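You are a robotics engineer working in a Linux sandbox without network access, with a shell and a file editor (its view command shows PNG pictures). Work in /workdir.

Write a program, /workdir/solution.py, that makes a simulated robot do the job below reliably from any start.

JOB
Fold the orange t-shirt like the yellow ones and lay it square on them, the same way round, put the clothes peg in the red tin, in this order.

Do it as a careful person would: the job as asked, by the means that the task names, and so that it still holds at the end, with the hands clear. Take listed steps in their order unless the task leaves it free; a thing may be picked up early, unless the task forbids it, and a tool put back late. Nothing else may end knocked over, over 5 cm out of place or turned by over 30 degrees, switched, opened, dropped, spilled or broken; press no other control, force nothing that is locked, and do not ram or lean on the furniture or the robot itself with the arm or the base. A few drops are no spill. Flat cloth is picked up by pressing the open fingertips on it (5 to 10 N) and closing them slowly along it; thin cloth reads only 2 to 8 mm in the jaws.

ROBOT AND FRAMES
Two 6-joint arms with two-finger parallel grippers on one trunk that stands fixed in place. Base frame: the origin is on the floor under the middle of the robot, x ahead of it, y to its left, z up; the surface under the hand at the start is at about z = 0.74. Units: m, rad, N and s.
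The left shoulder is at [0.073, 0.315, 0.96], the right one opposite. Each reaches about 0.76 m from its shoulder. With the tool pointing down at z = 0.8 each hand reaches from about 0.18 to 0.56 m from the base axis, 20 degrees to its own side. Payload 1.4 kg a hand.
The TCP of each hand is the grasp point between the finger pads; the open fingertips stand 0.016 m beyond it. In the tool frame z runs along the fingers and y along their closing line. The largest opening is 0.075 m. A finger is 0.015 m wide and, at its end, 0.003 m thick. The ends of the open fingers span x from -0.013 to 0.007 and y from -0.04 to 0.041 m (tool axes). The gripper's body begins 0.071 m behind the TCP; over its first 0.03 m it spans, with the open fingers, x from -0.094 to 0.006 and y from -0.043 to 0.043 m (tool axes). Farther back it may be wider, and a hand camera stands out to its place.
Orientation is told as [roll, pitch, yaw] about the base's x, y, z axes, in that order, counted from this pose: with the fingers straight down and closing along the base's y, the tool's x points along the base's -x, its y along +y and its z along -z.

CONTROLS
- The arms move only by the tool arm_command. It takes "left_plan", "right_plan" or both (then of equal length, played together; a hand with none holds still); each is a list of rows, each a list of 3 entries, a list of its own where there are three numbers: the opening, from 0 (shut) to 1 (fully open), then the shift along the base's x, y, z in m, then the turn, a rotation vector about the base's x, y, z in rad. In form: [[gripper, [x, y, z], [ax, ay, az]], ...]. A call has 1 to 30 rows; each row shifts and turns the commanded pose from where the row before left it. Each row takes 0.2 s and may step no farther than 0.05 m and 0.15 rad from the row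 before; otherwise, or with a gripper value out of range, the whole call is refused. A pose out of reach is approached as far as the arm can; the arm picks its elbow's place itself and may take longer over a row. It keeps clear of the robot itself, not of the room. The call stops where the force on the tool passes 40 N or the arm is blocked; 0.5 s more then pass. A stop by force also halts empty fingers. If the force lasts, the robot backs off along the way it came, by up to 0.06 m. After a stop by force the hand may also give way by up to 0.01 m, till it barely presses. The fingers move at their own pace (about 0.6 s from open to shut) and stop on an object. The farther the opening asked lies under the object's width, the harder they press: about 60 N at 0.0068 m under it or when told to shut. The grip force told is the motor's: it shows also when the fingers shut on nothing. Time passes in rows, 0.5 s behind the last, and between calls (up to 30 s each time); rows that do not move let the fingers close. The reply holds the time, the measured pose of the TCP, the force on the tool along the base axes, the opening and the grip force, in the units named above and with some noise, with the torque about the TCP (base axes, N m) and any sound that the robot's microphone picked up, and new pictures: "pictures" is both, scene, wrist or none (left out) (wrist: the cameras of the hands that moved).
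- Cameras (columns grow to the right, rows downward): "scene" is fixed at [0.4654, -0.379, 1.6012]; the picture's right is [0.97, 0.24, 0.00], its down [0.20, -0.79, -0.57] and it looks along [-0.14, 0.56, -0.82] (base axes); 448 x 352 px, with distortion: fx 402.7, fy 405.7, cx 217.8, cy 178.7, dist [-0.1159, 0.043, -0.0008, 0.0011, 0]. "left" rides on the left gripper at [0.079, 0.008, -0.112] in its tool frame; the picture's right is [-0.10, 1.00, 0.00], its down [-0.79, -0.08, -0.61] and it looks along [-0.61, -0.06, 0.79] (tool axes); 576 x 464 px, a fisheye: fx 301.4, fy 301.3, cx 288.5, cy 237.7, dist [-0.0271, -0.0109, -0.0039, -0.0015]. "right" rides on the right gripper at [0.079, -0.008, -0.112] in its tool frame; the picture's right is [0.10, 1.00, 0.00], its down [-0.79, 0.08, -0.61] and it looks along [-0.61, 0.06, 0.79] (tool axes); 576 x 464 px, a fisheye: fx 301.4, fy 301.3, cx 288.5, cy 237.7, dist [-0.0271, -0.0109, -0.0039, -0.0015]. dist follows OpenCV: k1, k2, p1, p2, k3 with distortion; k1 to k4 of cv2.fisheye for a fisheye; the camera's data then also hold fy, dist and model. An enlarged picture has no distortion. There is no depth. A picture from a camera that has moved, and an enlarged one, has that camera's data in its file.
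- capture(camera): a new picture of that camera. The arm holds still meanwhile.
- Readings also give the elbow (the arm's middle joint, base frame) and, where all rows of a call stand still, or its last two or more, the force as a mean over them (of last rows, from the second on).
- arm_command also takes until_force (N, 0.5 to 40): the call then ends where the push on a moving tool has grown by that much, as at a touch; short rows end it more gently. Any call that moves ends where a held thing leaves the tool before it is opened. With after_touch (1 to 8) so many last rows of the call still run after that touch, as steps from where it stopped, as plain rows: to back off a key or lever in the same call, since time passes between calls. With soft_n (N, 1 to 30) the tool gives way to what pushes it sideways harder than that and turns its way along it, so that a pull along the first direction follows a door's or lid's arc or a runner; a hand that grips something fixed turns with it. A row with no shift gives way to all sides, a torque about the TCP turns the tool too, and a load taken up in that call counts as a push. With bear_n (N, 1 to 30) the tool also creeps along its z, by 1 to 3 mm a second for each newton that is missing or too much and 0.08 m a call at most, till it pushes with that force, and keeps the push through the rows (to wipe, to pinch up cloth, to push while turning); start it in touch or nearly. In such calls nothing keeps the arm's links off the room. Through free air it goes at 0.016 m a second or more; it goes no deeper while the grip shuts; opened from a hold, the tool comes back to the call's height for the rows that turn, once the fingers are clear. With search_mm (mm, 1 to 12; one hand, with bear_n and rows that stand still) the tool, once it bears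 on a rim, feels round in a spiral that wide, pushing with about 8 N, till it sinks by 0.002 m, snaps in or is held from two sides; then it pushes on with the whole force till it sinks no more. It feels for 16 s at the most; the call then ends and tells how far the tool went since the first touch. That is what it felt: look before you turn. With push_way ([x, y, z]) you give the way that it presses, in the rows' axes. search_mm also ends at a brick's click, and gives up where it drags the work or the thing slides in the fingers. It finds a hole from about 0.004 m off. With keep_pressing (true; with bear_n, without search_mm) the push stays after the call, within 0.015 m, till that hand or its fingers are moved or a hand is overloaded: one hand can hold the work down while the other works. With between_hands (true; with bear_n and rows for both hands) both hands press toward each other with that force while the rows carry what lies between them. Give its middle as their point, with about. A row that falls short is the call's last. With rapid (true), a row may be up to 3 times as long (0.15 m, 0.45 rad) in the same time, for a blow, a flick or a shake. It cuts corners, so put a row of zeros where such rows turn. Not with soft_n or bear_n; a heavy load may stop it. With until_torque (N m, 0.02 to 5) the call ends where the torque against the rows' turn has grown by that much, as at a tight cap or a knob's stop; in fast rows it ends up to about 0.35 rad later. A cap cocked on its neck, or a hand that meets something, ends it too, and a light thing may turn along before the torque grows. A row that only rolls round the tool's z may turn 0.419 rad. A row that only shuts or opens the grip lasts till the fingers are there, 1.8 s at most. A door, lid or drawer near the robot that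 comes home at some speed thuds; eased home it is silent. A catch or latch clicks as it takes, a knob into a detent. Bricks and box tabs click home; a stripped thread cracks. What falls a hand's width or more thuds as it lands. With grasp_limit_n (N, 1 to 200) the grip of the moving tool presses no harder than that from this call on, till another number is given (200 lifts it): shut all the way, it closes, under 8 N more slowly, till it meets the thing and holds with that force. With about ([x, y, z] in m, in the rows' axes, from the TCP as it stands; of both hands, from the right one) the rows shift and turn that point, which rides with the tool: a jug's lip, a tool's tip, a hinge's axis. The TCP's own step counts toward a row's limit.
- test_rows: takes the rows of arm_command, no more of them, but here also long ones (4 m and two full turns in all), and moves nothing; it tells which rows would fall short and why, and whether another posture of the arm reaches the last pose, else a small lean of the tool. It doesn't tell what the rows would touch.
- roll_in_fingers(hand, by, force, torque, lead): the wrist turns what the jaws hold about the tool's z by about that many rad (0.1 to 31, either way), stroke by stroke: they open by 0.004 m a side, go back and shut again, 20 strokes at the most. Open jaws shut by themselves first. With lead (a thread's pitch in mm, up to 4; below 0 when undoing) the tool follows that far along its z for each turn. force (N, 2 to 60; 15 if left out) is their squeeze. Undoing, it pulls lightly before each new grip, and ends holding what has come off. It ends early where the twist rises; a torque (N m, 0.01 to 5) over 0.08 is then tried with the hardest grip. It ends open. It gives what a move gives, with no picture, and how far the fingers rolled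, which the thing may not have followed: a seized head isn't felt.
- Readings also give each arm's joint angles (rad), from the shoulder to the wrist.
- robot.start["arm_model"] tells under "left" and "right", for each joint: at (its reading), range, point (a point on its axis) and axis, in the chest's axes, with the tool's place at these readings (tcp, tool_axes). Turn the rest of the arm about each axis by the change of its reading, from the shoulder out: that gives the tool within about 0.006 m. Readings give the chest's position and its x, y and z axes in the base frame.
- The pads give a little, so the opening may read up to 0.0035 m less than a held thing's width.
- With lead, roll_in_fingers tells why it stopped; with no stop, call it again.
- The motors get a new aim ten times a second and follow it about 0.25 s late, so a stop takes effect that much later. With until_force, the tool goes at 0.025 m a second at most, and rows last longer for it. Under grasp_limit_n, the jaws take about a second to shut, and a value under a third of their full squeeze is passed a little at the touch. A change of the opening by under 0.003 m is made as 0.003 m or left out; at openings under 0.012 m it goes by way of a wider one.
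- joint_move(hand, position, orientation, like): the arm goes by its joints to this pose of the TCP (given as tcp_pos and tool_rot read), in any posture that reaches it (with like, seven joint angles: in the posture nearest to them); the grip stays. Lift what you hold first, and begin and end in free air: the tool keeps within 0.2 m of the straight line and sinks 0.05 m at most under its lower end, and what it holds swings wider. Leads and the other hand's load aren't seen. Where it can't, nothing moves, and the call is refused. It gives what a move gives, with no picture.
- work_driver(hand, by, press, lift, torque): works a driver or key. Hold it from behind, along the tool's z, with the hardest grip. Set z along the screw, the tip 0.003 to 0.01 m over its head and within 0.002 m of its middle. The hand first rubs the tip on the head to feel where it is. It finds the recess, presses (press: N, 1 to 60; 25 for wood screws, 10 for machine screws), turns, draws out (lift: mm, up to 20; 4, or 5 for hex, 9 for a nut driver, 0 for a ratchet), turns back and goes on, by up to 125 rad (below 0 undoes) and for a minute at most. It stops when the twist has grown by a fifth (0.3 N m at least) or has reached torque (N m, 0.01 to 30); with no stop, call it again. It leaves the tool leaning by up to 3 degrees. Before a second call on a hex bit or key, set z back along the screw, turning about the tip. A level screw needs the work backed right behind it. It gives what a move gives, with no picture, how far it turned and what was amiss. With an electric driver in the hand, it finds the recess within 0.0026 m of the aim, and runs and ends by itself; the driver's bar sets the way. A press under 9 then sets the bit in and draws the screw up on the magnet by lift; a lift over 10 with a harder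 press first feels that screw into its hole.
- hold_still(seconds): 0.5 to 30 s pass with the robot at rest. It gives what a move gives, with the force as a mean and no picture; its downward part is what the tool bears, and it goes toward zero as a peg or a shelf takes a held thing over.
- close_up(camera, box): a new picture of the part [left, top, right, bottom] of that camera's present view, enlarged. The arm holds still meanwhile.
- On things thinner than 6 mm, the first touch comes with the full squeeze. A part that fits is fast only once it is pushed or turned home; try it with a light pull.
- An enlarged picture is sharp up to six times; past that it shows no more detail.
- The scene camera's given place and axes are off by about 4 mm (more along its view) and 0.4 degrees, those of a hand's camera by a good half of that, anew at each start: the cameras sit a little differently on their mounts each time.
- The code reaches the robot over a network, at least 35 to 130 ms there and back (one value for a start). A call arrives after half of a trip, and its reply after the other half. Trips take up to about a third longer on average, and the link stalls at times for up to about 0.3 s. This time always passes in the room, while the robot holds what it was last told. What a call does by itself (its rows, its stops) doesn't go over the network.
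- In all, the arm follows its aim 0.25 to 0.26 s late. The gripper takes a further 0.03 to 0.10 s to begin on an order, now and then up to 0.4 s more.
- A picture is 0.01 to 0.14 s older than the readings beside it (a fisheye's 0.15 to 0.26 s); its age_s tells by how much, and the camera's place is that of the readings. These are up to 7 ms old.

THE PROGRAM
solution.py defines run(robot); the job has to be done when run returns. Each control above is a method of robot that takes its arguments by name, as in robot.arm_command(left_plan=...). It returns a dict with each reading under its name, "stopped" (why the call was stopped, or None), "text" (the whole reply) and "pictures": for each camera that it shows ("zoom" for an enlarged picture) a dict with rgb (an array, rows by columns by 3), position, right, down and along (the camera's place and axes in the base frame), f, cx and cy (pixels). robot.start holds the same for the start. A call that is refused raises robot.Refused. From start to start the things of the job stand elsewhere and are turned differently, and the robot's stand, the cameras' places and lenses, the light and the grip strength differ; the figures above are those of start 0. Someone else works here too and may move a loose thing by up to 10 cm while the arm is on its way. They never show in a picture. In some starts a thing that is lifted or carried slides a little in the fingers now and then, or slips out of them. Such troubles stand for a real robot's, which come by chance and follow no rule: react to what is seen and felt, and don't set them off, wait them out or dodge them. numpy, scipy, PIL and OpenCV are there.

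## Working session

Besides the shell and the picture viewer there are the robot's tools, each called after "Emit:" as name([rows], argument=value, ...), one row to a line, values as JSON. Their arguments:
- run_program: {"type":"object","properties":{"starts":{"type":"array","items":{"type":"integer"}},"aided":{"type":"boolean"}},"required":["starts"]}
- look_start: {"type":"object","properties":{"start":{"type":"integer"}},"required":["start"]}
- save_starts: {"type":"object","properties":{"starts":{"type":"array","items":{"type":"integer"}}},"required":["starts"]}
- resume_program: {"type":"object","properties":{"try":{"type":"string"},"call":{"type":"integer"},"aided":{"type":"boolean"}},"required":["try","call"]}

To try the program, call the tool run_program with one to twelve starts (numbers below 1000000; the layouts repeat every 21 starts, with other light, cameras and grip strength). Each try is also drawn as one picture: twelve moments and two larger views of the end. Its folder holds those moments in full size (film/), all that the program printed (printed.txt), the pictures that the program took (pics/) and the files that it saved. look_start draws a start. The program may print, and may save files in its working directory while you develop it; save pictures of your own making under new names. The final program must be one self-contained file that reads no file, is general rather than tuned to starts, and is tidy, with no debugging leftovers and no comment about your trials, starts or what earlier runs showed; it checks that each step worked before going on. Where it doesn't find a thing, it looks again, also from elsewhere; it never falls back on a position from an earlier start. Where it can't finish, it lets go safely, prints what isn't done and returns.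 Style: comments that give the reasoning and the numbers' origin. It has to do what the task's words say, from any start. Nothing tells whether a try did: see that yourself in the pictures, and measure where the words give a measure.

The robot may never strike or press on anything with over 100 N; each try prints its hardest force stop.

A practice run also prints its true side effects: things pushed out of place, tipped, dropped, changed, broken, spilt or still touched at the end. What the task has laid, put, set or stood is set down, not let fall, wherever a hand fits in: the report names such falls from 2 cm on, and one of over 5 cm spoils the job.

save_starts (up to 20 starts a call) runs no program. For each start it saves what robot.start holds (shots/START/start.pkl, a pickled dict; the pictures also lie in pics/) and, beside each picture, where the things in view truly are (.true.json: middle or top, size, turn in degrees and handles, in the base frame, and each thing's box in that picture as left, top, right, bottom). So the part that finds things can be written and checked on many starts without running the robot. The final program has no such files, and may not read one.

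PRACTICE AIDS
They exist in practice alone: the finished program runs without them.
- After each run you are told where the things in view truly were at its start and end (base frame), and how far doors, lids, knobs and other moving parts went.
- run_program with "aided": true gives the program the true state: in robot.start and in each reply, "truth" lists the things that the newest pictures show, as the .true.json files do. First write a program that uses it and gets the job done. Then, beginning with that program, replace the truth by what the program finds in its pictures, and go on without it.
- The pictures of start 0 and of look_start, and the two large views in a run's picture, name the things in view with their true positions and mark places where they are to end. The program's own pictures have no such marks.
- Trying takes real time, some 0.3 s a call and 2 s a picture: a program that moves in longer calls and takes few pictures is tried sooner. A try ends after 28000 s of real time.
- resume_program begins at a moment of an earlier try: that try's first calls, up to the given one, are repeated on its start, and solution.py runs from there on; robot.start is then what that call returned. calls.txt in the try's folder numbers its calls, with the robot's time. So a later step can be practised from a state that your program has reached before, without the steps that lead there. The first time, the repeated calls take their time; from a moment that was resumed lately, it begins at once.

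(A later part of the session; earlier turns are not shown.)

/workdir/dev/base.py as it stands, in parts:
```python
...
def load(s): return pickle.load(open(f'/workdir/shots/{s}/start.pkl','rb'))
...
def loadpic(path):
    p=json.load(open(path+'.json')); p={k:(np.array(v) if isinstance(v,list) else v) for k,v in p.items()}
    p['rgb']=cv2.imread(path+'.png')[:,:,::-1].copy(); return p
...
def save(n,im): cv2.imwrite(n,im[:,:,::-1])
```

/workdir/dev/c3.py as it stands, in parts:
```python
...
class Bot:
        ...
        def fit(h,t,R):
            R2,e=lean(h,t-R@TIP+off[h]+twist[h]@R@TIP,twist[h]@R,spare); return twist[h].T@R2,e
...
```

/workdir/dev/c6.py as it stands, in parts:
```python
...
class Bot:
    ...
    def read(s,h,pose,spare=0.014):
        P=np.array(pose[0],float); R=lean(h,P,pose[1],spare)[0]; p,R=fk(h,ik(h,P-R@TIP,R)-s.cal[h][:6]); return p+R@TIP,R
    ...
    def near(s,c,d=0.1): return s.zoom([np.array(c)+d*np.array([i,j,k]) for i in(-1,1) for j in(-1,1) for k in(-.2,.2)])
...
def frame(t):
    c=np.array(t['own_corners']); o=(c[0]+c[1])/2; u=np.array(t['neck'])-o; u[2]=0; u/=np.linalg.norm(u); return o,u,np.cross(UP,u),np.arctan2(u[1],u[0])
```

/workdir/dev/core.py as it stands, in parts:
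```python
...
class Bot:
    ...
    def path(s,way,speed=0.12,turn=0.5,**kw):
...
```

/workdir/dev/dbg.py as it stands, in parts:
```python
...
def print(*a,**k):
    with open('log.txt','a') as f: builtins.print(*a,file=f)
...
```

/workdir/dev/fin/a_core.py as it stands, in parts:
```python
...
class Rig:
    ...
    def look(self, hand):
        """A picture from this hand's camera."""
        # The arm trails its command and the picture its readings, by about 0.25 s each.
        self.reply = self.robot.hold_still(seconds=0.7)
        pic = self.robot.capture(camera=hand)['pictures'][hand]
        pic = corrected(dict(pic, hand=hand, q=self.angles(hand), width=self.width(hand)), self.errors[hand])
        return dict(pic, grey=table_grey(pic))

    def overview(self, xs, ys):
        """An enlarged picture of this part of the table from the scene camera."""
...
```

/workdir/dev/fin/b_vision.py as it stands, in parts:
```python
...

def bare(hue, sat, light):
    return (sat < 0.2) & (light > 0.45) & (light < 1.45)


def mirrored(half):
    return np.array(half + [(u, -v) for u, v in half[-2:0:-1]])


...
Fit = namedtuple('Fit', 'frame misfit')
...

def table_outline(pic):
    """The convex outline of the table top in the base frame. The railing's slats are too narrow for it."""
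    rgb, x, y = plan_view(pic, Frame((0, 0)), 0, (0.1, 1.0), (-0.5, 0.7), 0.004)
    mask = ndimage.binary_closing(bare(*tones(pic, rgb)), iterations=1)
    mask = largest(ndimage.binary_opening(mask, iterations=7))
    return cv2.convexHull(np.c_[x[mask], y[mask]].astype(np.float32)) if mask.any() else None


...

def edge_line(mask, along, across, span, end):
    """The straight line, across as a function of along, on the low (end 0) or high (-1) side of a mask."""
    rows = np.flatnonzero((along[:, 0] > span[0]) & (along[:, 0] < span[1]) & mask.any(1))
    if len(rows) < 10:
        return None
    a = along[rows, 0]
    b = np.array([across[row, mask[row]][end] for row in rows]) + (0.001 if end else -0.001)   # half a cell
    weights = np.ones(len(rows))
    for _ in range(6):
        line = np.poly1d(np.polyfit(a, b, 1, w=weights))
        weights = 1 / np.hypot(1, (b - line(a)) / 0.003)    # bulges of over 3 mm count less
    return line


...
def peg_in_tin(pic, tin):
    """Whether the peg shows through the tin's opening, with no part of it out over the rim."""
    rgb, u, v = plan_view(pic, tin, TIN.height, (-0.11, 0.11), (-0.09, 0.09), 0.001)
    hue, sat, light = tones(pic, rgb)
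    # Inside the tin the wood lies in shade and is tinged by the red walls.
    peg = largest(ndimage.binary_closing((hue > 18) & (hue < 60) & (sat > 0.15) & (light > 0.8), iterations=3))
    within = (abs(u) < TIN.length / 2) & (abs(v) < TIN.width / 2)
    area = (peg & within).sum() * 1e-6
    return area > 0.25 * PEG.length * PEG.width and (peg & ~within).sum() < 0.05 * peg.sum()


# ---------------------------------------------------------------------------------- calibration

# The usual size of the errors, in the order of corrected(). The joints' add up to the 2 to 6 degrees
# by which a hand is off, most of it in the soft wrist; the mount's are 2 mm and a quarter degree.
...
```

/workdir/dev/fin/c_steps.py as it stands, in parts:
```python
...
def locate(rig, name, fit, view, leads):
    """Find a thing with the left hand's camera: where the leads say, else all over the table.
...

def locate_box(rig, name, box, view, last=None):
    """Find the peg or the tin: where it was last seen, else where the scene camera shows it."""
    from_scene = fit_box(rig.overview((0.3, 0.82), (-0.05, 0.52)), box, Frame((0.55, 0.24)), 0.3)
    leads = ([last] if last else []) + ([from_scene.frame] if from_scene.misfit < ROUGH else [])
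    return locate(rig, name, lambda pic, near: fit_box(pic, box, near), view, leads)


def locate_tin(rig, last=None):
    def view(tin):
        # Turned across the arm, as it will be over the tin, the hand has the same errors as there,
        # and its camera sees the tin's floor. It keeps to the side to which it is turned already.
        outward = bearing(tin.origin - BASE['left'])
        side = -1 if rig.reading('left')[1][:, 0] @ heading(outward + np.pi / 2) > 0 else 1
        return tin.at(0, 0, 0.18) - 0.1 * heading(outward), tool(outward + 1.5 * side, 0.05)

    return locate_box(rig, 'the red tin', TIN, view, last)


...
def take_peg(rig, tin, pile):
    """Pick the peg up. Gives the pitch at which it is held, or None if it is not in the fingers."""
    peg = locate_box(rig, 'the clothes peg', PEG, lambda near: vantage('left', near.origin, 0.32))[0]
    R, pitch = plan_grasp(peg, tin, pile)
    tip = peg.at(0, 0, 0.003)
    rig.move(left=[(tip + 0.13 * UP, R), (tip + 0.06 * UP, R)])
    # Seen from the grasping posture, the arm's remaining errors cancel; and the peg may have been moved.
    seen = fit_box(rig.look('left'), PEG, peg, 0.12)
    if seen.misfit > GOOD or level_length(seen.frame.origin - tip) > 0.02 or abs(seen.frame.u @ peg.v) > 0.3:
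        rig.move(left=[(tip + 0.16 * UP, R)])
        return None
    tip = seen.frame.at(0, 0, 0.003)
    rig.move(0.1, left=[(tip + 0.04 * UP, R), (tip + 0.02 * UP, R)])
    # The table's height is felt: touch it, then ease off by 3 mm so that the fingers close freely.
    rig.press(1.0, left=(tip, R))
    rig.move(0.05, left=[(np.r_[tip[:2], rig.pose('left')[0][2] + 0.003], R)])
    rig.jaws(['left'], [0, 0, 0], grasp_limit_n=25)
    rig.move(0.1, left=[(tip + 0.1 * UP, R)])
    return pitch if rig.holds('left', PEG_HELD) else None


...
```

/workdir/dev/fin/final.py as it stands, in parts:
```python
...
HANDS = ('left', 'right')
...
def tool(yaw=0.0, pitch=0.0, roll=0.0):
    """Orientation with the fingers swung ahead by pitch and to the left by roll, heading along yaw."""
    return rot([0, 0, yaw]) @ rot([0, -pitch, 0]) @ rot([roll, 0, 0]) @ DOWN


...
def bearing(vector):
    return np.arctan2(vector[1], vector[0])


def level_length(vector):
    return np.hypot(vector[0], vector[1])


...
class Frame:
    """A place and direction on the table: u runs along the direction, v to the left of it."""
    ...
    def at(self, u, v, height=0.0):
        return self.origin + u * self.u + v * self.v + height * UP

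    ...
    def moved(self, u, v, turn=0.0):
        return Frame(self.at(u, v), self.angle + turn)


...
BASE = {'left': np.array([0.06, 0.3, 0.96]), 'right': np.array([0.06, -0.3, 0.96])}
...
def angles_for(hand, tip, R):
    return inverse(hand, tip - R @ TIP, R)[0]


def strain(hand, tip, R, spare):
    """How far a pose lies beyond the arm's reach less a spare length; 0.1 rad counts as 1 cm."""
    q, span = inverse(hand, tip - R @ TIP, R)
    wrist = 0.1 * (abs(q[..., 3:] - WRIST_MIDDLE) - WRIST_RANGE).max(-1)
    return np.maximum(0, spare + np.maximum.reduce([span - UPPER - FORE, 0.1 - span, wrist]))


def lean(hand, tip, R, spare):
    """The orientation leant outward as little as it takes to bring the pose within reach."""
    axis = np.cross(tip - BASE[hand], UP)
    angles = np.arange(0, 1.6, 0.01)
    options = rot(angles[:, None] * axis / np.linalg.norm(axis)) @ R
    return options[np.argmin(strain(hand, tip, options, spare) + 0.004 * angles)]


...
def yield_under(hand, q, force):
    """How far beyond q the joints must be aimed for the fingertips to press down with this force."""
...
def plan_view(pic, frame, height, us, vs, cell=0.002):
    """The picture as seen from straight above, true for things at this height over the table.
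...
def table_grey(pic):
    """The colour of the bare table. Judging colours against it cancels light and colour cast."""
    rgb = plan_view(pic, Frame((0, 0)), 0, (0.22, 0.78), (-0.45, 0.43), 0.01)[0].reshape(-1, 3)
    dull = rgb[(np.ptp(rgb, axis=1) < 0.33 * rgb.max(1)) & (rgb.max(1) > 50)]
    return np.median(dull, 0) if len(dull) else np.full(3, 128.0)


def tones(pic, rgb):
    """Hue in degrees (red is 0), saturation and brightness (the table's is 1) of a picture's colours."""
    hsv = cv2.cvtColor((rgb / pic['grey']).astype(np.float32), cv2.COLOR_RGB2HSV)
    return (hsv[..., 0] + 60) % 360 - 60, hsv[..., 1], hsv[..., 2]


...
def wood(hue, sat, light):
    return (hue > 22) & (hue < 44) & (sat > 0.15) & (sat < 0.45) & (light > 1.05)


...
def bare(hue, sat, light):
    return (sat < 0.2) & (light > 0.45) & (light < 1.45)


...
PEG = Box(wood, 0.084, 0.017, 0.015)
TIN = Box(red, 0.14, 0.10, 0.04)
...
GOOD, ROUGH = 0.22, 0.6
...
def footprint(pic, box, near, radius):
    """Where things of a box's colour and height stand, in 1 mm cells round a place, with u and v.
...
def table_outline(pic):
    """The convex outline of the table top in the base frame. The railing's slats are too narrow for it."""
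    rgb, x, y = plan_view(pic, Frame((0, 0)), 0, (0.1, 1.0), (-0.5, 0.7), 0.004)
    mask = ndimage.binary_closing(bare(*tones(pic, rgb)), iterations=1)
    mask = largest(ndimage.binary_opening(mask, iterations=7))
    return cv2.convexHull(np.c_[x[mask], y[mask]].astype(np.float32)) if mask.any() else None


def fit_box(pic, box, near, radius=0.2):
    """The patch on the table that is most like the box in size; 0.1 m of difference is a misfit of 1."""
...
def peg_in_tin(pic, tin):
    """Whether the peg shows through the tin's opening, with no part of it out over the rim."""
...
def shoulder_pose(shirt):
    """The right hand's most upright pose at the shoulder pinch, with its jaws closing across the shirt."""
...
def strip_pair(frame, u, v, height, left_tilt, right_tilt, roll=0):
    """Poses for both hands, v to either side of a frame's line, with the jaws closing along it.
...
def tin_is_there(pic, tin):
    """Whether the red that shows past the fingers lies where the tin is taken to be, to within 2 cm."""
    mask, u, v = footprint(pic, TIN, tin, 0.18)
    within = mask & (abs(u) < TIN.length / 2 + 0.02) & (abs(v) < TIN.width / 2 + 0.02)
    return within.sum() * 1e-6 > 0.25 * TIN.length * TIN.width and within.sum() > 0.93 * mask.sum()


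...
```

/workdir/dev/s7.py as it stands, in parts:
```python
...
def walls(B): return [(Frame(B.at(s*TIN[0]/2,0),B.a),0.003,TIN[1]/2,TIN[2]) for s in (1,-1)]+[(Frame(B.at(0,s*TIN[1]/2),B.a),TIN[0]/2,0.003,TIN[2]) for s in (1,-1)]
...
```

```bash
cd /workdir/dev/fin && cat > t2.py <<'E'
import sys; sys.path.insert(0,'..')
import numpy as np, final as N
O={}; exec(''.join(open('../'+f+'.py').read() for f in ('c6','v1','v3','v7','v5','s6a','s7')),O)
r=np.random.default_rng(0); w=np.zeros(6)
for i in range(300):
    h=N.HANDS[i%2]; P=np.array([r.uniform(.2,.7),r.uniform(-.3,.3),r.uniform(.75,1.1)]); R=N.tool(*r.uniform(-1,1,3)*[1.2,.6,.5])
    w[0]=max(w[0],abs(N.strain(h,P,R,.014)-O['strain'](h,P,R,.014))); A=N.lean(h,P,R,.014); w[1]=max(w[1],abs(A-O['lean'](h,P,R,.014)[0]).max())
    q=N.angles_for(h,P,A); w[2]=max(w[2],abs(q-O['ik'](h,P-A@N.TIP,A)).max()); w[3]=max(w[3],abs(N.yield_under(h,q,5)-O['jac'](h,q,N.TIP).T@[0,0,-5,0,0,0]/O['KP']).max())
print(w)
for i in range(12):
    o=(r.uniform(.17,.27),r.uniform(-.26,-.08)); a=r.uniform(-.15,.4); F=N.Frame(o,a); P,R=N.shoulder_pose(F); R0=O['stand']('right',P,(N.bearing(P-N.BASE['right'])+a)/2,least=0.3)
    o=(r.uniform(.28,.36),r.uniform(.28,.42)); a=r.uniform(-.25,.2); A=N.strip_pair(N.Frame(o,a),-0.076,.06,.08,15,52,5); B=O['pair'](O['Frame'](o,a),-0.076,.06,.08,15,52,5)
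    print(round(abs(R-R0).max(),4),round(max(abs(x[1]-y[1]).max() for x,y in zip(A,B)),4),end=' | ')
E
python3 t2.py
cat > t3.py <<'E'
import sys,pickle,re,glob,time; sys.path.insert(0,'..')
from base import loadpic,save
from final import *
from multiprocessing import Pool
def g(p): return dict(p,grey=table_grey(p))
def one(d):
    K=pickle.load(open(d+'/kept.pkl','rb')); G=table_grey(loadpic(d+'/pics/000_scene')); T={t['name']:t for t in K['truth']}; peg=np.array(T['clothes peg']['centre']); tin=np.array(T['peg tin']['top'])
    ps=sorted(glob.glob(d+'/pics/*.png')); last=[i for i,p in enumerate(ps) if p.endswith('scene.png')][-1]; o=[d[-3:]]
    for p in ps[last+1:]:
        z='zoom' in p; pic=loadpic(p[:-4]); pic=dict(pic,grey=G) if z else g(pic)
        f=fit_box(pic,PEG,Frame((0.55,0.24)),0.3)
        o+=[('z' if z else 'w')+('-' if f.misfit>ROUGH else '(%d,%d,%.2f)'%(*((f.frame.origin-peg)[:2]*1e3),f.misfit))]
    if 'done' in K:
        for k in ('loc0.14','done'): pic=g(K[k]); f=fit_box(pic,TIN,Frame(tin)); o+=[k,round(f.misfit,2),peg_in_tin(pic,f.frame),tin_is_there(pic,f.frame),tin_is_there(pic,f.frame.moved(0.035,0))]
    return ' '.join(map(str,o))
with Pool(6) as p:
    for l in p.map(one,sorted(glob.glob('/workdir/runs/02[56]_start*'))): print(l)
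E
OMP_NUM_THREADS=1 python3 t3.py
```

```text
[2.01388888e-04 9.98199819e-03 1.77635684e-15 5.55111512e-12
 0.00000000e+00 0.00000000e+00]
0.0 0.0 | 0.0 0.0 | 0.0 0.0 | 0.0 0.0 | 0.0 0.0 | 0.0 0.0 | 0.0 0.0 | 0.0 0.0 | 0.0 0.0 | 0.0 0.0 | 0.0 0.0 | 0.0 0.0 | 106 z(-1,7,0.15) w(299,-292,0.46) z(-1,7,0.15) w- w(1,0,0.13) z(-27,80,0.49) w(104,146,0.12) z(126,141,0.18) w(224,148,0.17) z(121,-24,0.14) w(296,80,0.50) w(201,141,0.15) w(113,150,0.12) w(287,-283,0.30) w(297,-276,0.31) loc0.14 0.03 False True False done 0.03 True True False
107 z(-5,8,0.16) w(40,-13,0.40) z(-5,8,0.16) w(23,2,0.06) w(4,8,0.09) z(-74,75,0.48) w- z- w- z(187,-205,0.29) w(245,-215,0.50) w- w- w- loc0.14 0.01 False True False done 0.02 True True False
108 z(-8,9,0.03) w(2,14,0.11) z(-8,9,0.03) w- w(0,-1,0.01) z(-162,49,0.30) w- z(117,-10,0.56) w(151,-12,0.15) loc0.14 inf False True True done 0.03 True True False
110 z(0,-6,0.04) w(12,-4,0.08) z(0,-6,0.03) w(256,318,0.07) w(4,1,0.08) z(329,144,0.07) w(275,324,0.39) z(138,68,0.56) w(141,323,0.21) z(166,51,0.04) w(285,333,0.04) w(118,310,0.22) w(305,253,0.21) z(166,51,0.05) w(144,331,0.06) w(121,313,0.16) w(-15,316,0.11) loc0.14 0.08 False True False done 0.06 True True False
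112 z(-1,-3,0.09) w(24,-3,0.12) z(-1,-3,0.08) w(9,12,0.27) w(2,4,0.07) z(-220,-3,0.26) w(178,190,0.37) z- w(287,187,0.12) z(197,-70,0.27) w(-83,193,0.58) w(-142,-69,0.43) w(139,178,0.35) w- w- loc0.14 0.02 False True False done 0.05 False True False
118 z(-6,-4,0.06) w(264,-222,0.12) z(-6,-4,0.06) w(-14,1,0.11) w(-6,-4,0.04) z(-172,254,0.23) w(14,257,0.33) z(132,49,0.51) w(32,263,0.25) z(-175,255,0.15) w(-185,-2,0.43) w(255,241,0.14) w- w(165,265,0.57) loc0.14 0.08 False True False done 0.07 True True False
119 z(-5,-9,0.03) w(-9,2,0.10) z(-5,-9,0.03) w(-8,3,0.06) w(-2,0,0.03) z(-64,24,0.51) w(286,-165,0.15) z- w(272,-61,0.58) z(213,97,0.12) w- w- w(296,-276,0.21) w- w(293,-279,0.20) w- z(212,98,0.11) w- w- w- w(291,-298,0.60) w(297,-283,0.10) w- loc0.14 0.11 False True True done 0.1 False True False
121 z(0,0,0.08) w(5,4,0.18) z(0,0,0.11) w(0,-1,0.05) w(-4,0,0.07) z(-38,-60,0.46) w- z(119,-38,0.51) w(154,-73,0.53) z(139,-57,0.12) w- w(146,-53,0.11) w- z(131,-160,0.43) w- z- w- z(136,-59,0.10) w- w(143,-54,0.10) w(136,-49,0.06) z(124,-178,0.43) w- z(141,-94,0.54) w- loc0.14 0.01 False True False done 0.01 True True False
122 z(-12,0,0.13) w(5,7,0.20) w(7,0,0.11) z(-12,0,0.13) w(3,1,0.10) w(1,0,0.07) z(-108,77,0.46) w(253,-115,0.37) w- z- w- z(-289,-66,0.49) w- w- w- w- loc0.14 0.04 False True False done 0.06 True True False
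125 z(7,1,0.09) w(310,-125,0.15) z(7,1,0.10) w(-2,-1,0.01) w(0,3,0.11) z(-85,135,0.40) w(287,-381,0.41) z(134,68,0.59) w(324,-186,0.15) z(127,36,0.17) w(313,-123,0.16) w(128,33,0.22) w(313,-18,0.38) w- z(-210,59,0.19) w(129,35,0.18) w- z(42,112,0.43) w(288,-380,0.39) z- w(305,-288,0.21) loc0.14 inf False True True done 0.06 True True False
210 z(-17,12,0.00) w(0,0,0.07) z(-17,11,0.01) w(-1,3,0.01) w(302,135,0.37) z(-77,102,0.12) w(-55,89,0.08) w- z(-183,154,0.52) w(309,-205,0.21) z- w(111,-76,0.07) z- loc0.14 0.03 False True False done 0.01 True True False
212 z(118,121,0.05) w(19,-12,0.14) w(42,12,0.08) z(-13,1,0.06) w(20,2,0.07) w(235,127,0.06) z(-125,121,0.11) w(104,117,0.21) w- z- w(244,110,0.11) z- loc0.14 0.05 False True False done 0.01 True True False
214 z(-24,13,0.31) w(9,0,0.10) z(-24,12,0.20) w(1,1,0.11) w(-3,-4,0.13) z(-125,56,0.56) w- z- w(206,-73,0.19) z- loc0.14 0.04 False True False done 0.03 True True False
218 z(-4,1,0.09) w(13,0,0.11) z(-4,1,0.09) w(9,1,0.08) w(3,4,0.05) z(-85,240,0.32) w(104,248,0.13) z- w(143,37,0.14) z- loc0.14 0.06 False True False done 0.03 True True False
219 z(-9,7,0.13) w(11,-4,0.08) z(-10,7,0.14) w(7,0,0.14) w(305,291,0.24) z(-71,111,0.47) w- z- w(146,22,0.15) z(127,26,0.18) loc0.14 0.1 False True False done 0.05 True True False
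221 z(0,2,0.13) w(-5,0,0.10) z(0,2,0.13) w(-6,16,0.42) w(-2,-1,0.07) z(-36,19,0.51) w(79,260,0.58) z(161,86,0.52) w(159,49,0.16) z(158,51,0.12) loc0.14 0.05 False True False done 0.02 True True False
224 z(0,1,0.04) w(-10,6,0.09) z(-1,2,0.05) w(-8,6,0.02) w(-3,3,0.03) z(-39,66,0.46) w- z- w(203,108,0.16) z- loc0.14 0.13 False True True done 0.02 False True False
226 z(-7,27,0.45) w(3,2,0.19) z(-7,25,0.47) w(0,0,0.09) w- z(-118,81,0.40) w(316,-252,0.52) z- w(137,-51,0.19) z(120,-39,0.22) loc0.14 0.01 False True False done 0.01 True True False
228 z(-2,-4,0.07) w(-10,2,0.16) z(-2,-4,0.06) w(-10,-4,0.05) w(-1,1,0.08) z(280,40,0.31) w(241,-327,0.23) z(279,86,0.36) w(175,67,0.18) z(178,66,0.11) loc0.14 0.02 False True False done 0.01 True True False
230 z(-5,-1,0.12) w(301,-286,0.20) z(-5,-2,0.11) w(-4,-1,0.02) w(-35,-49,0.40) z(-49,-69,0.05) w(-49,-67,0.01) w(-39,-64,0.10) z(-48,57,0.49) w(312,-288,0.15) z- w(125,28,0.04) z(113,32,0.17) loc0.14 0.08 False True False done 0.02 True True False
```

```bash
cd /workdir/dev/fin && cat > t4.py <<'E'
import sys,pickle,re,glob,time; sys.path.insert(0,'..')
from base import loadpic,save
from final import *
def g(p): return dict(p,grey=table_grey(p))
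ims=[]
for d,idx in (('025_start106',(0,1,4)),('025_start110',(0,3,9)),('026_start212',(0,1,5)),('026_start230',(0,1,7))):
    d='/workdir/runs/'+d; G=table_grey(loadpic(d+'/pics/000_scene'))
    ps=sorted(glob.glob(d+'/pics/*.png')); last=[i for i,p in enumerate(ps) if p.endswith('scene.png')][-1]
    for i in idx:
        p=ps[last+1+i]; pic=loadpic(p[:-4]); pic=dict(pic,grey=G) if 'zoom' in p else g(pic)
        rgb,x,y=plan_view(pic,Frame((0,0)),0,(0.1,1.0),(-0.3,0.8),0.004); t=tones(pic,rgb); im=rgb.copy(); im[bare(*t),2]=220; im[wood(*t)]=(255,255,0)
        h=table_outline(pic)
        if h is not None: cv2.polylines(im,[((h[:,0]-[0.1,-0.3])/0.004)[:,::-1].astype(np.int32)],True,(255,0,0),1)
        ims.append(np.vstack([rgb[::-1,::-1],im[::-1,::-1]]))
save('../o.png',np.vstack([np.hstack(ims[:6]),np.hstack(ims[6:])]))
E
python3 t4.py
```

```text
(no output)
```

View /workdir/dev/o.png

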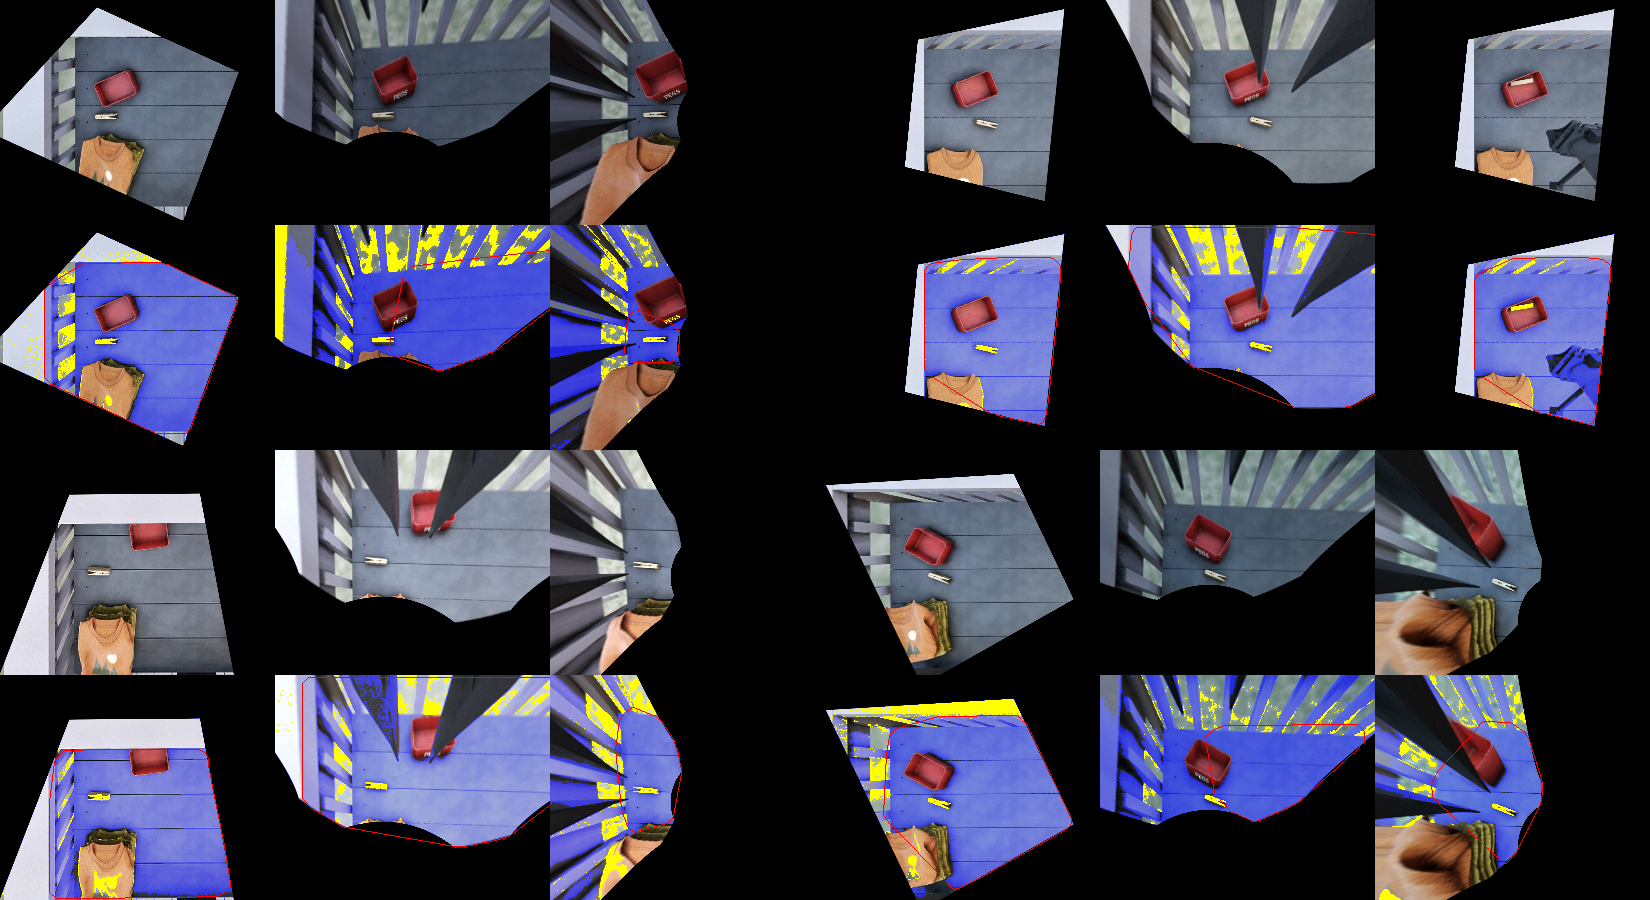

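```bash
cd /workdir/dev/fin && cat > t5.py <<'E'
import sys,pickle,re,glob,time; sys.path.insert(0,'..')
from base import loadpic,save
from final import *
from multiprocessing import Pool
def g(p): return dict(p,grey=table_grey(p))
def one(d):
    K=pickle.load(open(d+'/kept.pkl','rb')); G=table_grey(loadpic(d+'/pics/000_scene')); T={t['name']:t for t in K['truth']}; peg=np.array(T['clothes peg']['centre']); tin=np.array(T['peg tin']['top'])
    ps=sorted(glob.glob(d+'/pics/*.png')); last=[i for i,p in enumerate(ps) if p.endswith('scene.png')][-1]; out=[]
    for p in ps[last+1:]:
        z='zoom' in p; pic=loadpic(p[:-4]); pic=dict(pic,grey=G) if z else g(pic); near=Frame((0.55,0.24)); radius=0.33
        mask,u,v=footprint(pic,PEG,near,radius)
        for c in cv2.findContours(mask.astype(np.uint8), cv2.RETR_EXTERNAL, cv2.CHAIN_APPROX_SIMPLE)[0]:
            cells = cv2.boxPoints(cv2.minAreaRect(c)) * 0.001 - radius; corners = near.at(cells[:, 1:], cells[:, :1])
            short, long = sorted((corners[1] - corners[0], corners[2] - corners[1]), key=level_length)
            m = np.hypot(level_length(long) - PEG.length, level_length(short) - PEG.width) / 0.1; F=Frame(corners.mean(0), bearing(long))
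            if m>0.3: continue
            rgb,a,b=plan_view(pic,F,0.007,(-0.07,0.07),(-0.04,0.04),0.001); h,s,l=tones(pic,rgb); ins=(abs(a)<0.04)&(abs(b)<0.008)&wood(h,s,l); ring=(abs(b)>0.022)&(abs(a)<0.05)
            if not ins.any(): continue
            b_=(s<0.12)&(l>0.6)&(l<1.25)
            cls='T' if level_length(F.origin-peg)<0.03 or (d[-3:] in('210','230') and level_length(F.origin-peg)<0.13 and F.origin[0]<0.52 and F.origin[1]<0.45) else 'I' if level_length(F.origin-tin)<0.06 else 'F'
            out.append((cls,z,m,np.median(h[ins]),np.median(s[ins]),np.median(l[ins]),b_[ring].mean(),np.median(l[ins])/max(0.1,np.percentile(l[ring],75)),*F.origin[:2],d[-3:]))
    return out
with Pool(2) as p: R=sum(p.map(one,sorted(glob.glob('/workdir/runs/02[56]_start*'))),[])
pickle.dump(R,open('cand.pkl','wb'))
for c in 'TFI':
    for z in (True,False):
        A=np.array([r[2:8] for r in R if r[0]==c and r[1]==z]); print(c,'scene' if z else 'wrist',len(A))
        for q in (0,5,50,95,100): print('  ',q,np.percentile(A,q,axis=0).round(2))
E
OMP_NUM_THREADS=1 python3 t5.py
```

```text
T scene 39
   0 [ 0.   29.76  0.21  1.74  0.    1.67]
   5 [2.000e-02 3.109e+01 2.200e-01 1.760e+00 3.200e-01 1.780e+00]
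   50 [ 0.09 32.96  0.28  1.93  0.93  1.95]
   95 [ 0.17 36.31  0.33  2.33  1.    2.38]
   100 [ 0.21 36.85  0.34  2.36  1.    2.55]
T wrist 61
   0 [1.000e-02 2.829e+01 2.000e-01 1.640e+00 5.000e-02 1.660e+00]
   5 [1.00e-02 2.98e+01 2.10e-01 1.69e+00 5.10e-01 1.75e+00]
   50 [ 0.09 32.82  0.3   2.08  0.91  2.08]
   95 [ 0.19 36.35  0.37  2.64  1.    2.98]
   100 [ 0.27 38.13  0.41  3.13  1.    3.64]
F scene 45
   0 [ 0.03 22.94  0.15  1.44  0.    0.86]
   5 [ 0.04 23.1   0.16  1.45  0.    0.87]
   50 [ 0.13 40.85  0.2   1.62  0.5   1.22]
   95 [ 0.28 42.85  0.41  2.08  0.85  2.11]
   100 [ 0.29 42.93  0.43  2.22  0.94  2.28]
F wrist 219
   0 [2.000e-02 2.298e+01 1.600e-01 1.100e+00 0.000e+00 6.900e-01]
   5 [7.000e-02 2.478e+01 1.800e-01 1.240e+00 1.000e-02 8.000e-01]
   50 [ 0.21 39.95  0.2   1.7   0.29  1.12]
   95 [ 0.29 42.21  0.3   2.02  0.59  2.09]
   100 [ 0.3  43.32  0.44  2.21  0.86  2.33]
I scene 17
   0 [ 0.04 29.26  0.24  1.74  0.    1.07]
   5 [ 0.05 29.47  0.25  1.76  0.    1.11]
   50 [1.200e-01 3.141e+01 2.900e-01 2.040e+00 1.000e-02 1.220e+00]
   95 [ 0.27 33.79  0.35  2.3   0.35  1.62]
   100 [ 0.29 33.8   0.35  2.36  0.69  2.03]
I wrist 18
   0 [ 0.04 29.26  0.24  1.69  0.    1.12]
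   5 [ 0.04 29.41  0.26  1.7   0.    1.12]
   50 [ 0.15 31.16  0.31  1.94  0.    1.28]
   95 [ 0.23 33.77  0.35  2.24  0.17  1.52]
   100 [ 0.29 34.22  0.35  2.44  0.22  1.57]
```

```bash
cd /workdir/dev/fin && python3 - <<'E'
import pickle,numpy as np
R=pickle.load(open('cand.pkl','rb'))
for r in R:
    if r[0]!='T' and 26<r[3]<39.3 and r[7]>1.45: print(r[0],r[1],np.round(r[2:10],2).tolist(),r[10])
print(sorted(round(float(r[3]),1) for r in R if r[0]=='T')[-8:])
E
cat > t6.py <<'E'
import sys,pickle,re,glob,time; sys.path.insert(0,'..')
from base import loadpic,save
from final import *
def g(p): return dict(p,grey=table_grey(p))
ims=[]
for d in sorted(glob.glob('/workdir/runs/02[56]_start*')):
    K=pickle.load(open(d+'/kept.pkl','rb')); T={t['name']:t for t in K['truth']}; tin=np.array(T['peg tin']['top']); pic=g(K['done']); f=fit_box(pic,TIN,Frame(tin))
    rgb,u,v=plan_view(pic,f.frame,TIN.height,(-0.11,0.11),(-0.08,0.08),0.001); hue,sat,light=tones(pic,rgb); m=(hue > 18) & (hue < 60) & (sat > 0.15) & (light > 0.8); im=rgb.copy(); im[m]=(255,255,0); cv2.rectangle(im,(30,40),(130,180),(0,255,255)); cv2.putText(im,d[-3:]+str(peg_in_tin(pic,f.frame)),(2,14),0,0.5,(255,255,255),1)
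    ims.append(np.vstack([rgb,im]))
save('../o.png',np.vstack([np.hstack(ims[:10]),np.hstack(ims[10:])]))
E
python3 t6.py
```

```text
F True [0.05, 27.59, 0.15, 2.15, 0.5, 2.26, 0.86, 0.2] 106
F False [0.26, 37.61, 0.24, 1.68, 0.19, 1.9, 0.76, 0.51] 106
F True [0.11, 27.46, 0.15, 2.12, 0.5, 2.28, 0.86, 0.22] 106
F False [0.19, 38.8, 0.23, 1.7, 0.17, 2.0, 0.76, 0.51] 106
F False [0.18, 38.94, 0.23, 1.65, 0.17, 1.93, 0.76, 0.52] 106
F False [0.27, 38.51, 0.25, 1.79, 0.19, 2.23, 0.76, 0.51] 106
F False [0.04, 37.87, 0.25, 1.76, 0.41, 1.7, 0.82, 0.49] 106
F False [0.13, 37.92, 0.23, 1.8, 0.4, 1.76, 0.84, 0.46] 110
F False [0.04, 38.9, 0.22, 1.7, 0.03, 1.76, 0.79, 0.5] 110
I True [0.05, 31.11, 0.32, 2.05, 0.69, 2.03, 0.67, 0.21] 110
F False [0.27, 38.93, 0.19, 1.54, 0.05, 1.71, 0.72, 0.52] 118
F False [0.22, 36.16, 0.19, 1.33, 0.16, 1.5, 0.81, 0.51] 118
F False [0.23, 38.5, 0.18, 1.44, 0.11, 1.62, 0.71, 0.52] 118
F False [0.21, 38.17, 0.18, 1.31, 0.05, 1.49, 0.73, 0.54] 118
F False [0.04, 37.89, 0.2, 1.67, 0.24, 1.71, 0.83, 0.56] 125
I True [0.17, 29.26, 0.29, 2.12, 0.0, 1.51, 0.62, 0.38] 125
I False [0.22, 29.44, 0.27, 1.85, 0.0, 1.5, 0.62, 0.37] 125
I False [0.18, 30.01, 0.27, 1.88, 0.0, 1.51, 0.62, 0.37] 125
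I False [0.09, 31.0, 0.33, 2.44, 0.0, 1.57, 0.62, 0.38] 125
F True [0.12, 33.82, 0.24, 1.71, 0.32, 1.77, 0.56, 0.53] 125
F False [0.08, 35.71, 0.31, 2.2, 0.86, 2.23, 0.57, 0.41] 212
I False [0.04, 30.73, 0.33, 2.2, 0.0, 1.47, 0.62, 0.37] 230
I True [0.17, 32.12, 0.35, 2.36, 0.0, 1.48, 0.61, 0.37] 230
[36.1, 36.3, 36.3, 36.7, 36.8, 37.1, 37.6, 38.1]
```

View /workdir/dev/o.png

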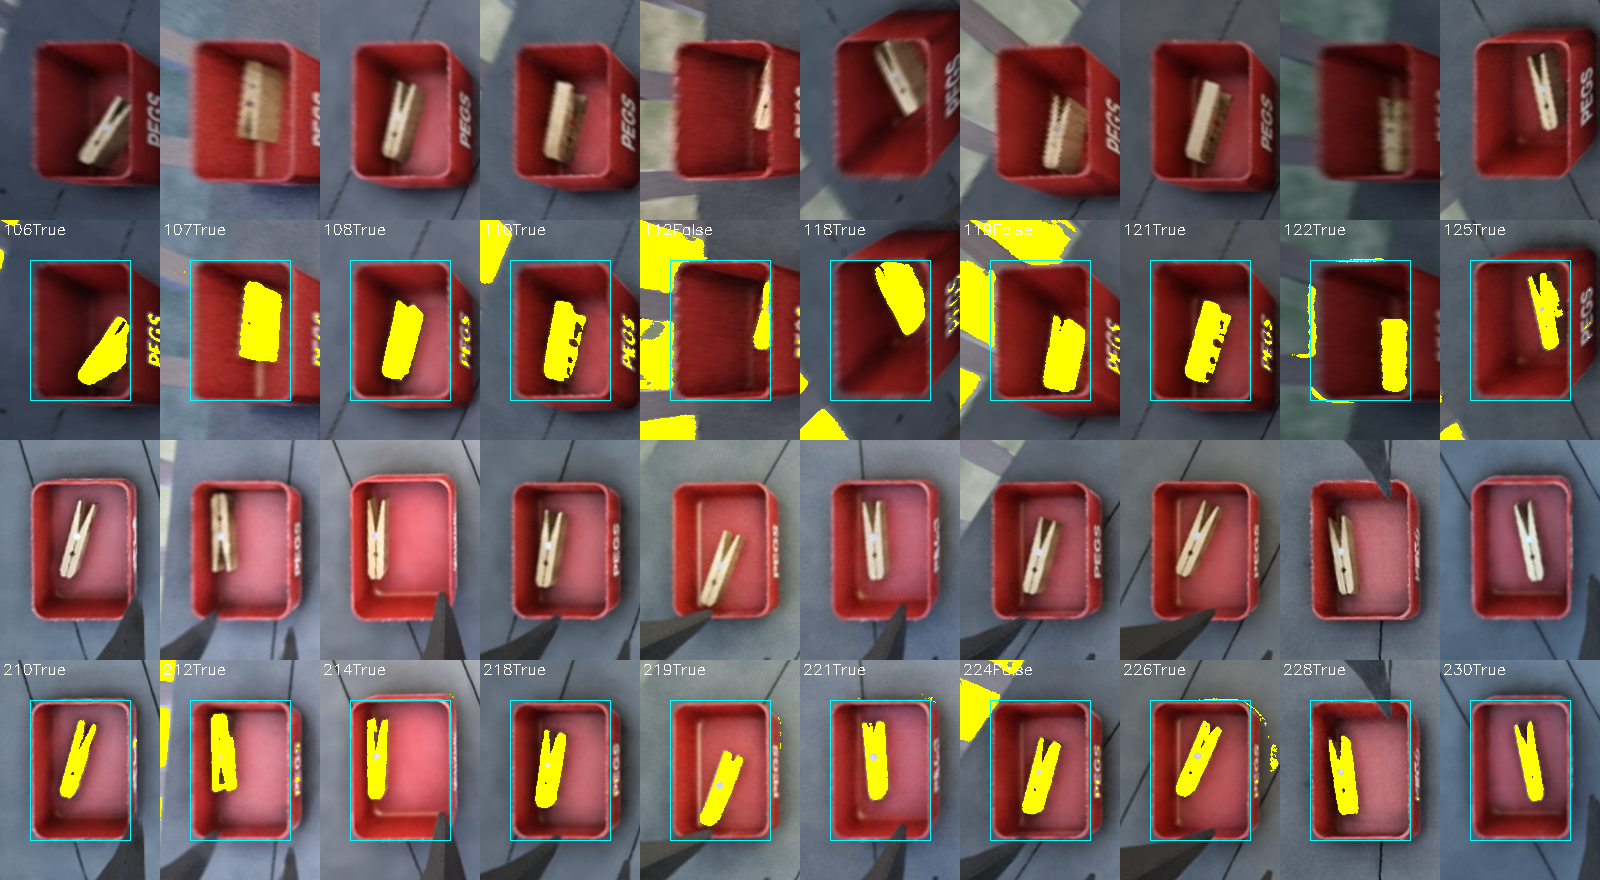

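```bash
cd /workdir/dev/fin && python3 - <<'E'
b=open('b_vision.py').read()
i,j=b.index('def table_outline'),b.index('def edge_line')
b=b[:i]+'''def box_fits(pic, box, near, radius):
    """The patches of a box's colour on the table; 0.1 m of difference in size is a misfit of 1."""
    mask = footprint(pic, box, near, radius)[0].astype(np.uint8)
    for contour in cv2.findContours(mask, cv2.RETR_EXTERNAL, cv2.CHAIN_APPROX_SIMPLE)[0]:
        cells = cv2.boxPoints(cv2.minAreaRect(contour)) * 0.001 - radius
        corners = near.at(cells[:, 1:], cells[:, :1])
        short, long = sorted((corners[1] - corners[0], corners[2] - corners[1]), key=level_length)
        misfit = np.hypot(level_length(long) - box.length, level_length(short) - box.width) / 0.1
        x, y, _ = corners.mean(0)
        if misfit < ROUGH and x < 0.79 and y < 0.49:    # beyond that is the railing
            yield Fit(Frame((x, y), bearing(long)), misfit)


def best_of(fits):
    return min(fits, key=lambda fit: fit.misfit, default=Fit(None, np.inf))


def fit_tin(pic, near, radius=0.2):
    return best_of(box_fits(pic, TIN, near, radius))


def fit_peg(pic, near, radius=0.2):
    def stands_out(frame):
        """Grass between the railing's slats can pass for a peg, but is greener and has bright neighbours."""
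        rgb, u, v = plan_view(pic, frame, PEG.height / 2, (-0.05, 0.05), (-0.04, 0.04), 0.001)
        hue, sat, light = tones(pic, rgb)
        own, beside = wood(hue, sat, light) & (abs(v) < PEG.width / 2), abs(v) > 0.022
        return (own.any() and 26 < np.median(hue[own]) < 39.5
                and np.median(light[own]) > 1.45 * np.percentile(light[beside], 75))

    return best_of(fit for fit in box_fits(pic, PEG, near, radius) if stands_out(fit.frame))


'''+b[j:]
i,j=b.index('def bare'),b.index('def mirrored')
b=b[:i]+b[j:]
i,j=b.index('    # Inside the tin the wood'),b.index('# ---------------------------------------------------------------------------------- calibration')
b=b[:i]+'''    # Inside the tin the wood lies in shade and is tinged by the red walls.
    labels = ndimage.label(ndimage.binary_opening((hue > 18) & (hue < 60) & (sat > 0.15) & (light > 0.8)))[0]
    within = (abs(u) < TIN.length / 2) & (abs(v) < TIN.width / 2)
    inside = np.bincount(labels[within], minlength=labels.max() + 1)[1:] * 1e-6
    whole = np.bincount(labels.ravel())[1:] * 1e-6
    # The near wall may hide most of the peg.
    return ((inside > 0.25 * PEG.length * PEG.width) & (inside > 0.95 * whole)).any()


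'''+b[j:]
open('b_vision.py','w').write(b)
c=open('c_steps.py').read()
c=c.replace("def locate_box(rig, name, box, view, last=None):","def locate_box(rig, name, fit, view, last=None):")
c=c.replace("from_scene = fit_box(rig.overview((0.3, 0.82), (-0.05, 0.52)), box, Frame((0.55, 0.24)), 0.3)","from_scene = fit(rig.overview((0.3, 0.82), (-0.05, 0.52)), Frame((0.55, 0.24)), 0.3)")
c=c.replace("""    leads = ([last] if last else []) + ([from_scene.frame] if from_scene.misfit < ROUGH else [])
    return locate(rig, name, lambda pic, near: fit_box(pic, box, near), view, leads)""","""    return locate(rig, name, fit, view, [lead for lead in (last, from_scene.frame) if lead])""")
c=c.replace("'the red tin', TIN,","'the red tin', fit_tin,").replace("'the clothes peg', PEG,","'the clothes peg', fit_peg,").replace("fit_box(rig.look('left'), PEG, peg, 0.12)","fit_peg(rig.look('left'), peg, 0.12)")
open('c_steps.py','w').write(c)
t=open('t3.py').read().replace("fit_box(pic,PEG,","fit_peg(pic,").replace("fit_box(pic,TIN,Frame(tin)); o+=[k,round(f.misfit,2),","fit_tin(pic,Frame(tin)); o+=[k] if f.frame is None else [k,round(f.misfit,2),").replace('Pool(6)','Pool(2)')
open('t3.py','w').write(t)
E
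cat a_core.py b_vision.py c_steps.py > final.py; OMP_NUM_THREADS=1 python3 t3.py
```

```text
106 z(-1,7,0.15) w(-4,-5,0.12) z(-1,7,0.15) w(5,-11,0.26) w(1,0,0.13) z(-27,80,0.49) w- z(125,10,0.46) w- z- w- w- w(-31,121,0.51) w(105,-27,0.40) w- loc0.14 0.03 False True False done 0.03 True True False
107 z(-5,8,0.16) w(40,-13,0.40) z(-5,8,0.16) w(23,2,0.06) w(4,8,0.09) z(-74,75,0.48) w- z(170,-162,0.46) w- z- w- w- w- w- loc0.14 0.01 False True False done 0.02 True True False
108 z(-8,9,0.03) w(2,14,0.11) z(-8,9,0.03) w(-2,7,0.01) w(0,-1,0.01) z- w(287,208,0.50) z- w- loc0.14 0.03 False True False done 0.03 True True False
110 z(0,-6,0.04) w(12,-4,0.08) z(0,-6,0.03) w(5,-2,0.09) w(4,1,0.08) z(10,-56,0.46) w(275,324,0.39) z- w- z- w- w(242,311,0.37) w- z(166,51,0.05) w- w- w- loc0.14 0.08 False True False done 0.06 True True False
112 z(-1,-3,0.09) w(24,-3,0.12) z(-1,-3,0.08) w(9,12,0.27) w(2,4,0.07) z- w- z- w- z- w- w- w- w- w- loc0.14 0.02 False True False done 0.05 True True False
118 z(-6,-4,0.06) w(-21,10,0.19) z(-6,-4,0.06) w(-14,1,0.11) w(-6,-4,0.04) z- w- z(132,49,0.51) w- z- w- w- w- w- loc0.14 0.08 False True False done 0.07 True True False
119 z(-5,-9,0.03) w(-9,2,0.10) z(-5,-9,0.03) w(-8,3,0.06) w(-2,0,0.03) z(-73,36,0.58) w- z(199,140,0.60) w- z- w- w- w- w- w- w- z- w- w- w- w- w- w- loc0.14 0.11 False True True done 0.1 True True False
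121 z(0,0,0.08) w(5,4,0.18) z(0,0,0.11) w(0,-1,0.05) w(-4,0,0.07) z(-38,-60,0.46) w- z- w(154,-73,0.53) z- w- w- w- z(131,-160,0.43) w- z- w- z- w- w- w- z(124,-178,0.43) w- z- w- loc0.14 0.01 False True False done 0.01 True True False
122 z(-12,0,0.13) w(5,7,0.20) w(7,0,0.11) z(-12,0,0.13) w(3,1,0.10) w(1,0,0.07) z(-108,77,0.46) w(79,-79,0.38) w- z(165,3,0.41) w- z- w- w- w- w- loc0.14 0.04 False True False done 0.06 True True False
125 z(7,1,0.09) w(0,4,0.10) z(7,1,0.10) w(-2,-1,0.01) w(0,3,0.11) z(-85,135,0.40) w- z(134,68,0.59) w(121,10,0.59) z(127,36,0.17) w- w(128,33,0.22) w- w- z- w(129,35,0.18) w(126,41,0.09) z(42,112,0.43) w- z- w- loc0.14 0.07 False True False done 0.06 True True False
210 z(-17,12,0.00) w(0,0,0.07) z(-17,11,0.01) w(-1,3,0.01) w(-55,72,0.45) z(-77,102,0.12) w(-55,89,0.08) w(-52,91,0.08) z- w- z- w- z- loc0.14 0.03 False True False done 0.01 True True False
212 z(-13,-7,0.21) w(19,-12,0.14) w(42,12,0.08) z(-13,1,0.06) w(20,2,0.07) w(4,6,0.06) z(-110,68,0.44) w- w- z- w- z- loc0.14 0.05 False True False done 0.01 True True False
214 z(-24,13,0.31) w(9,0,0.10) z(-24,12,0.20) w(1,1,0.11) w(-3,-4,0.13) z(-125,56,0.56) w- z- w- z- loc0.14 0.04 False True False done 0.03 True True False
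218 z(-4,1,0.09) w(13,0,0.11) z(-4,1,0.09) w(9,1,0.08) w(3,4,0.05) z(-103,91,0.39) w- z(112,58,0.44) w- z- loc0.14 0.06 False True False done 0.03 True True False
219 z(-9,7,0.13) w(11,-4,0.08) z(-10,7,0.14) w(7,0,0.14) w(3,-2,0.01) z- w- z- w- z- loc0.14 0.1 False True False done 0.05 True True False
221 z(0,2,0.13) w(-5,0,0.10) z(0,2,0.13) w(-6,16,0.42) w(-2,-1,0.07) z- w- z(161,86,0.52) w- z- loc0.14 0.05 False True False done 0.02 True True False
224 z(0,1,0.04) w(-10,6,0.09) z(-1,2,0.05) w(-8,6,0.02) w(-3,3,0.03) z(-39,66,0.46) w- z(209,138,0.50) w- z- loc0.14 0.13 False True True done 0.02 True True False
226 z(-7,27,0.45) w(3,2,0.19) z(-7,25,0.47) w(0,0,0.09) w(1,0,0.10) z(-96,144,0.57) w- z- w- z- loc0.14 0.01 False True False done 0.01 True True False
228 z(-2,-4,0.07) w(-10,2,0.16) z(-2,-4,0.06) w(-10,-4,0.05) w(-1,1,0.08) z- w- z(182,55,0.55) w- z- loc0.14 0.02 False True False done 0.01 True True False
230 z(-5,-1,0.12) w(-1,1,0.09) z(-5,-2,0.11) w(-4,-1,0.02) w(-35,-49,0.40) z(-49,-69,0.05) w(-49,-67,0.01) w(-39,-64,0.10) z(-48,57,0.49) w- z- w(125,28,0.04) z(113,32,0.17) loc0.14 0.08 False True False done 0.02 True True False
```

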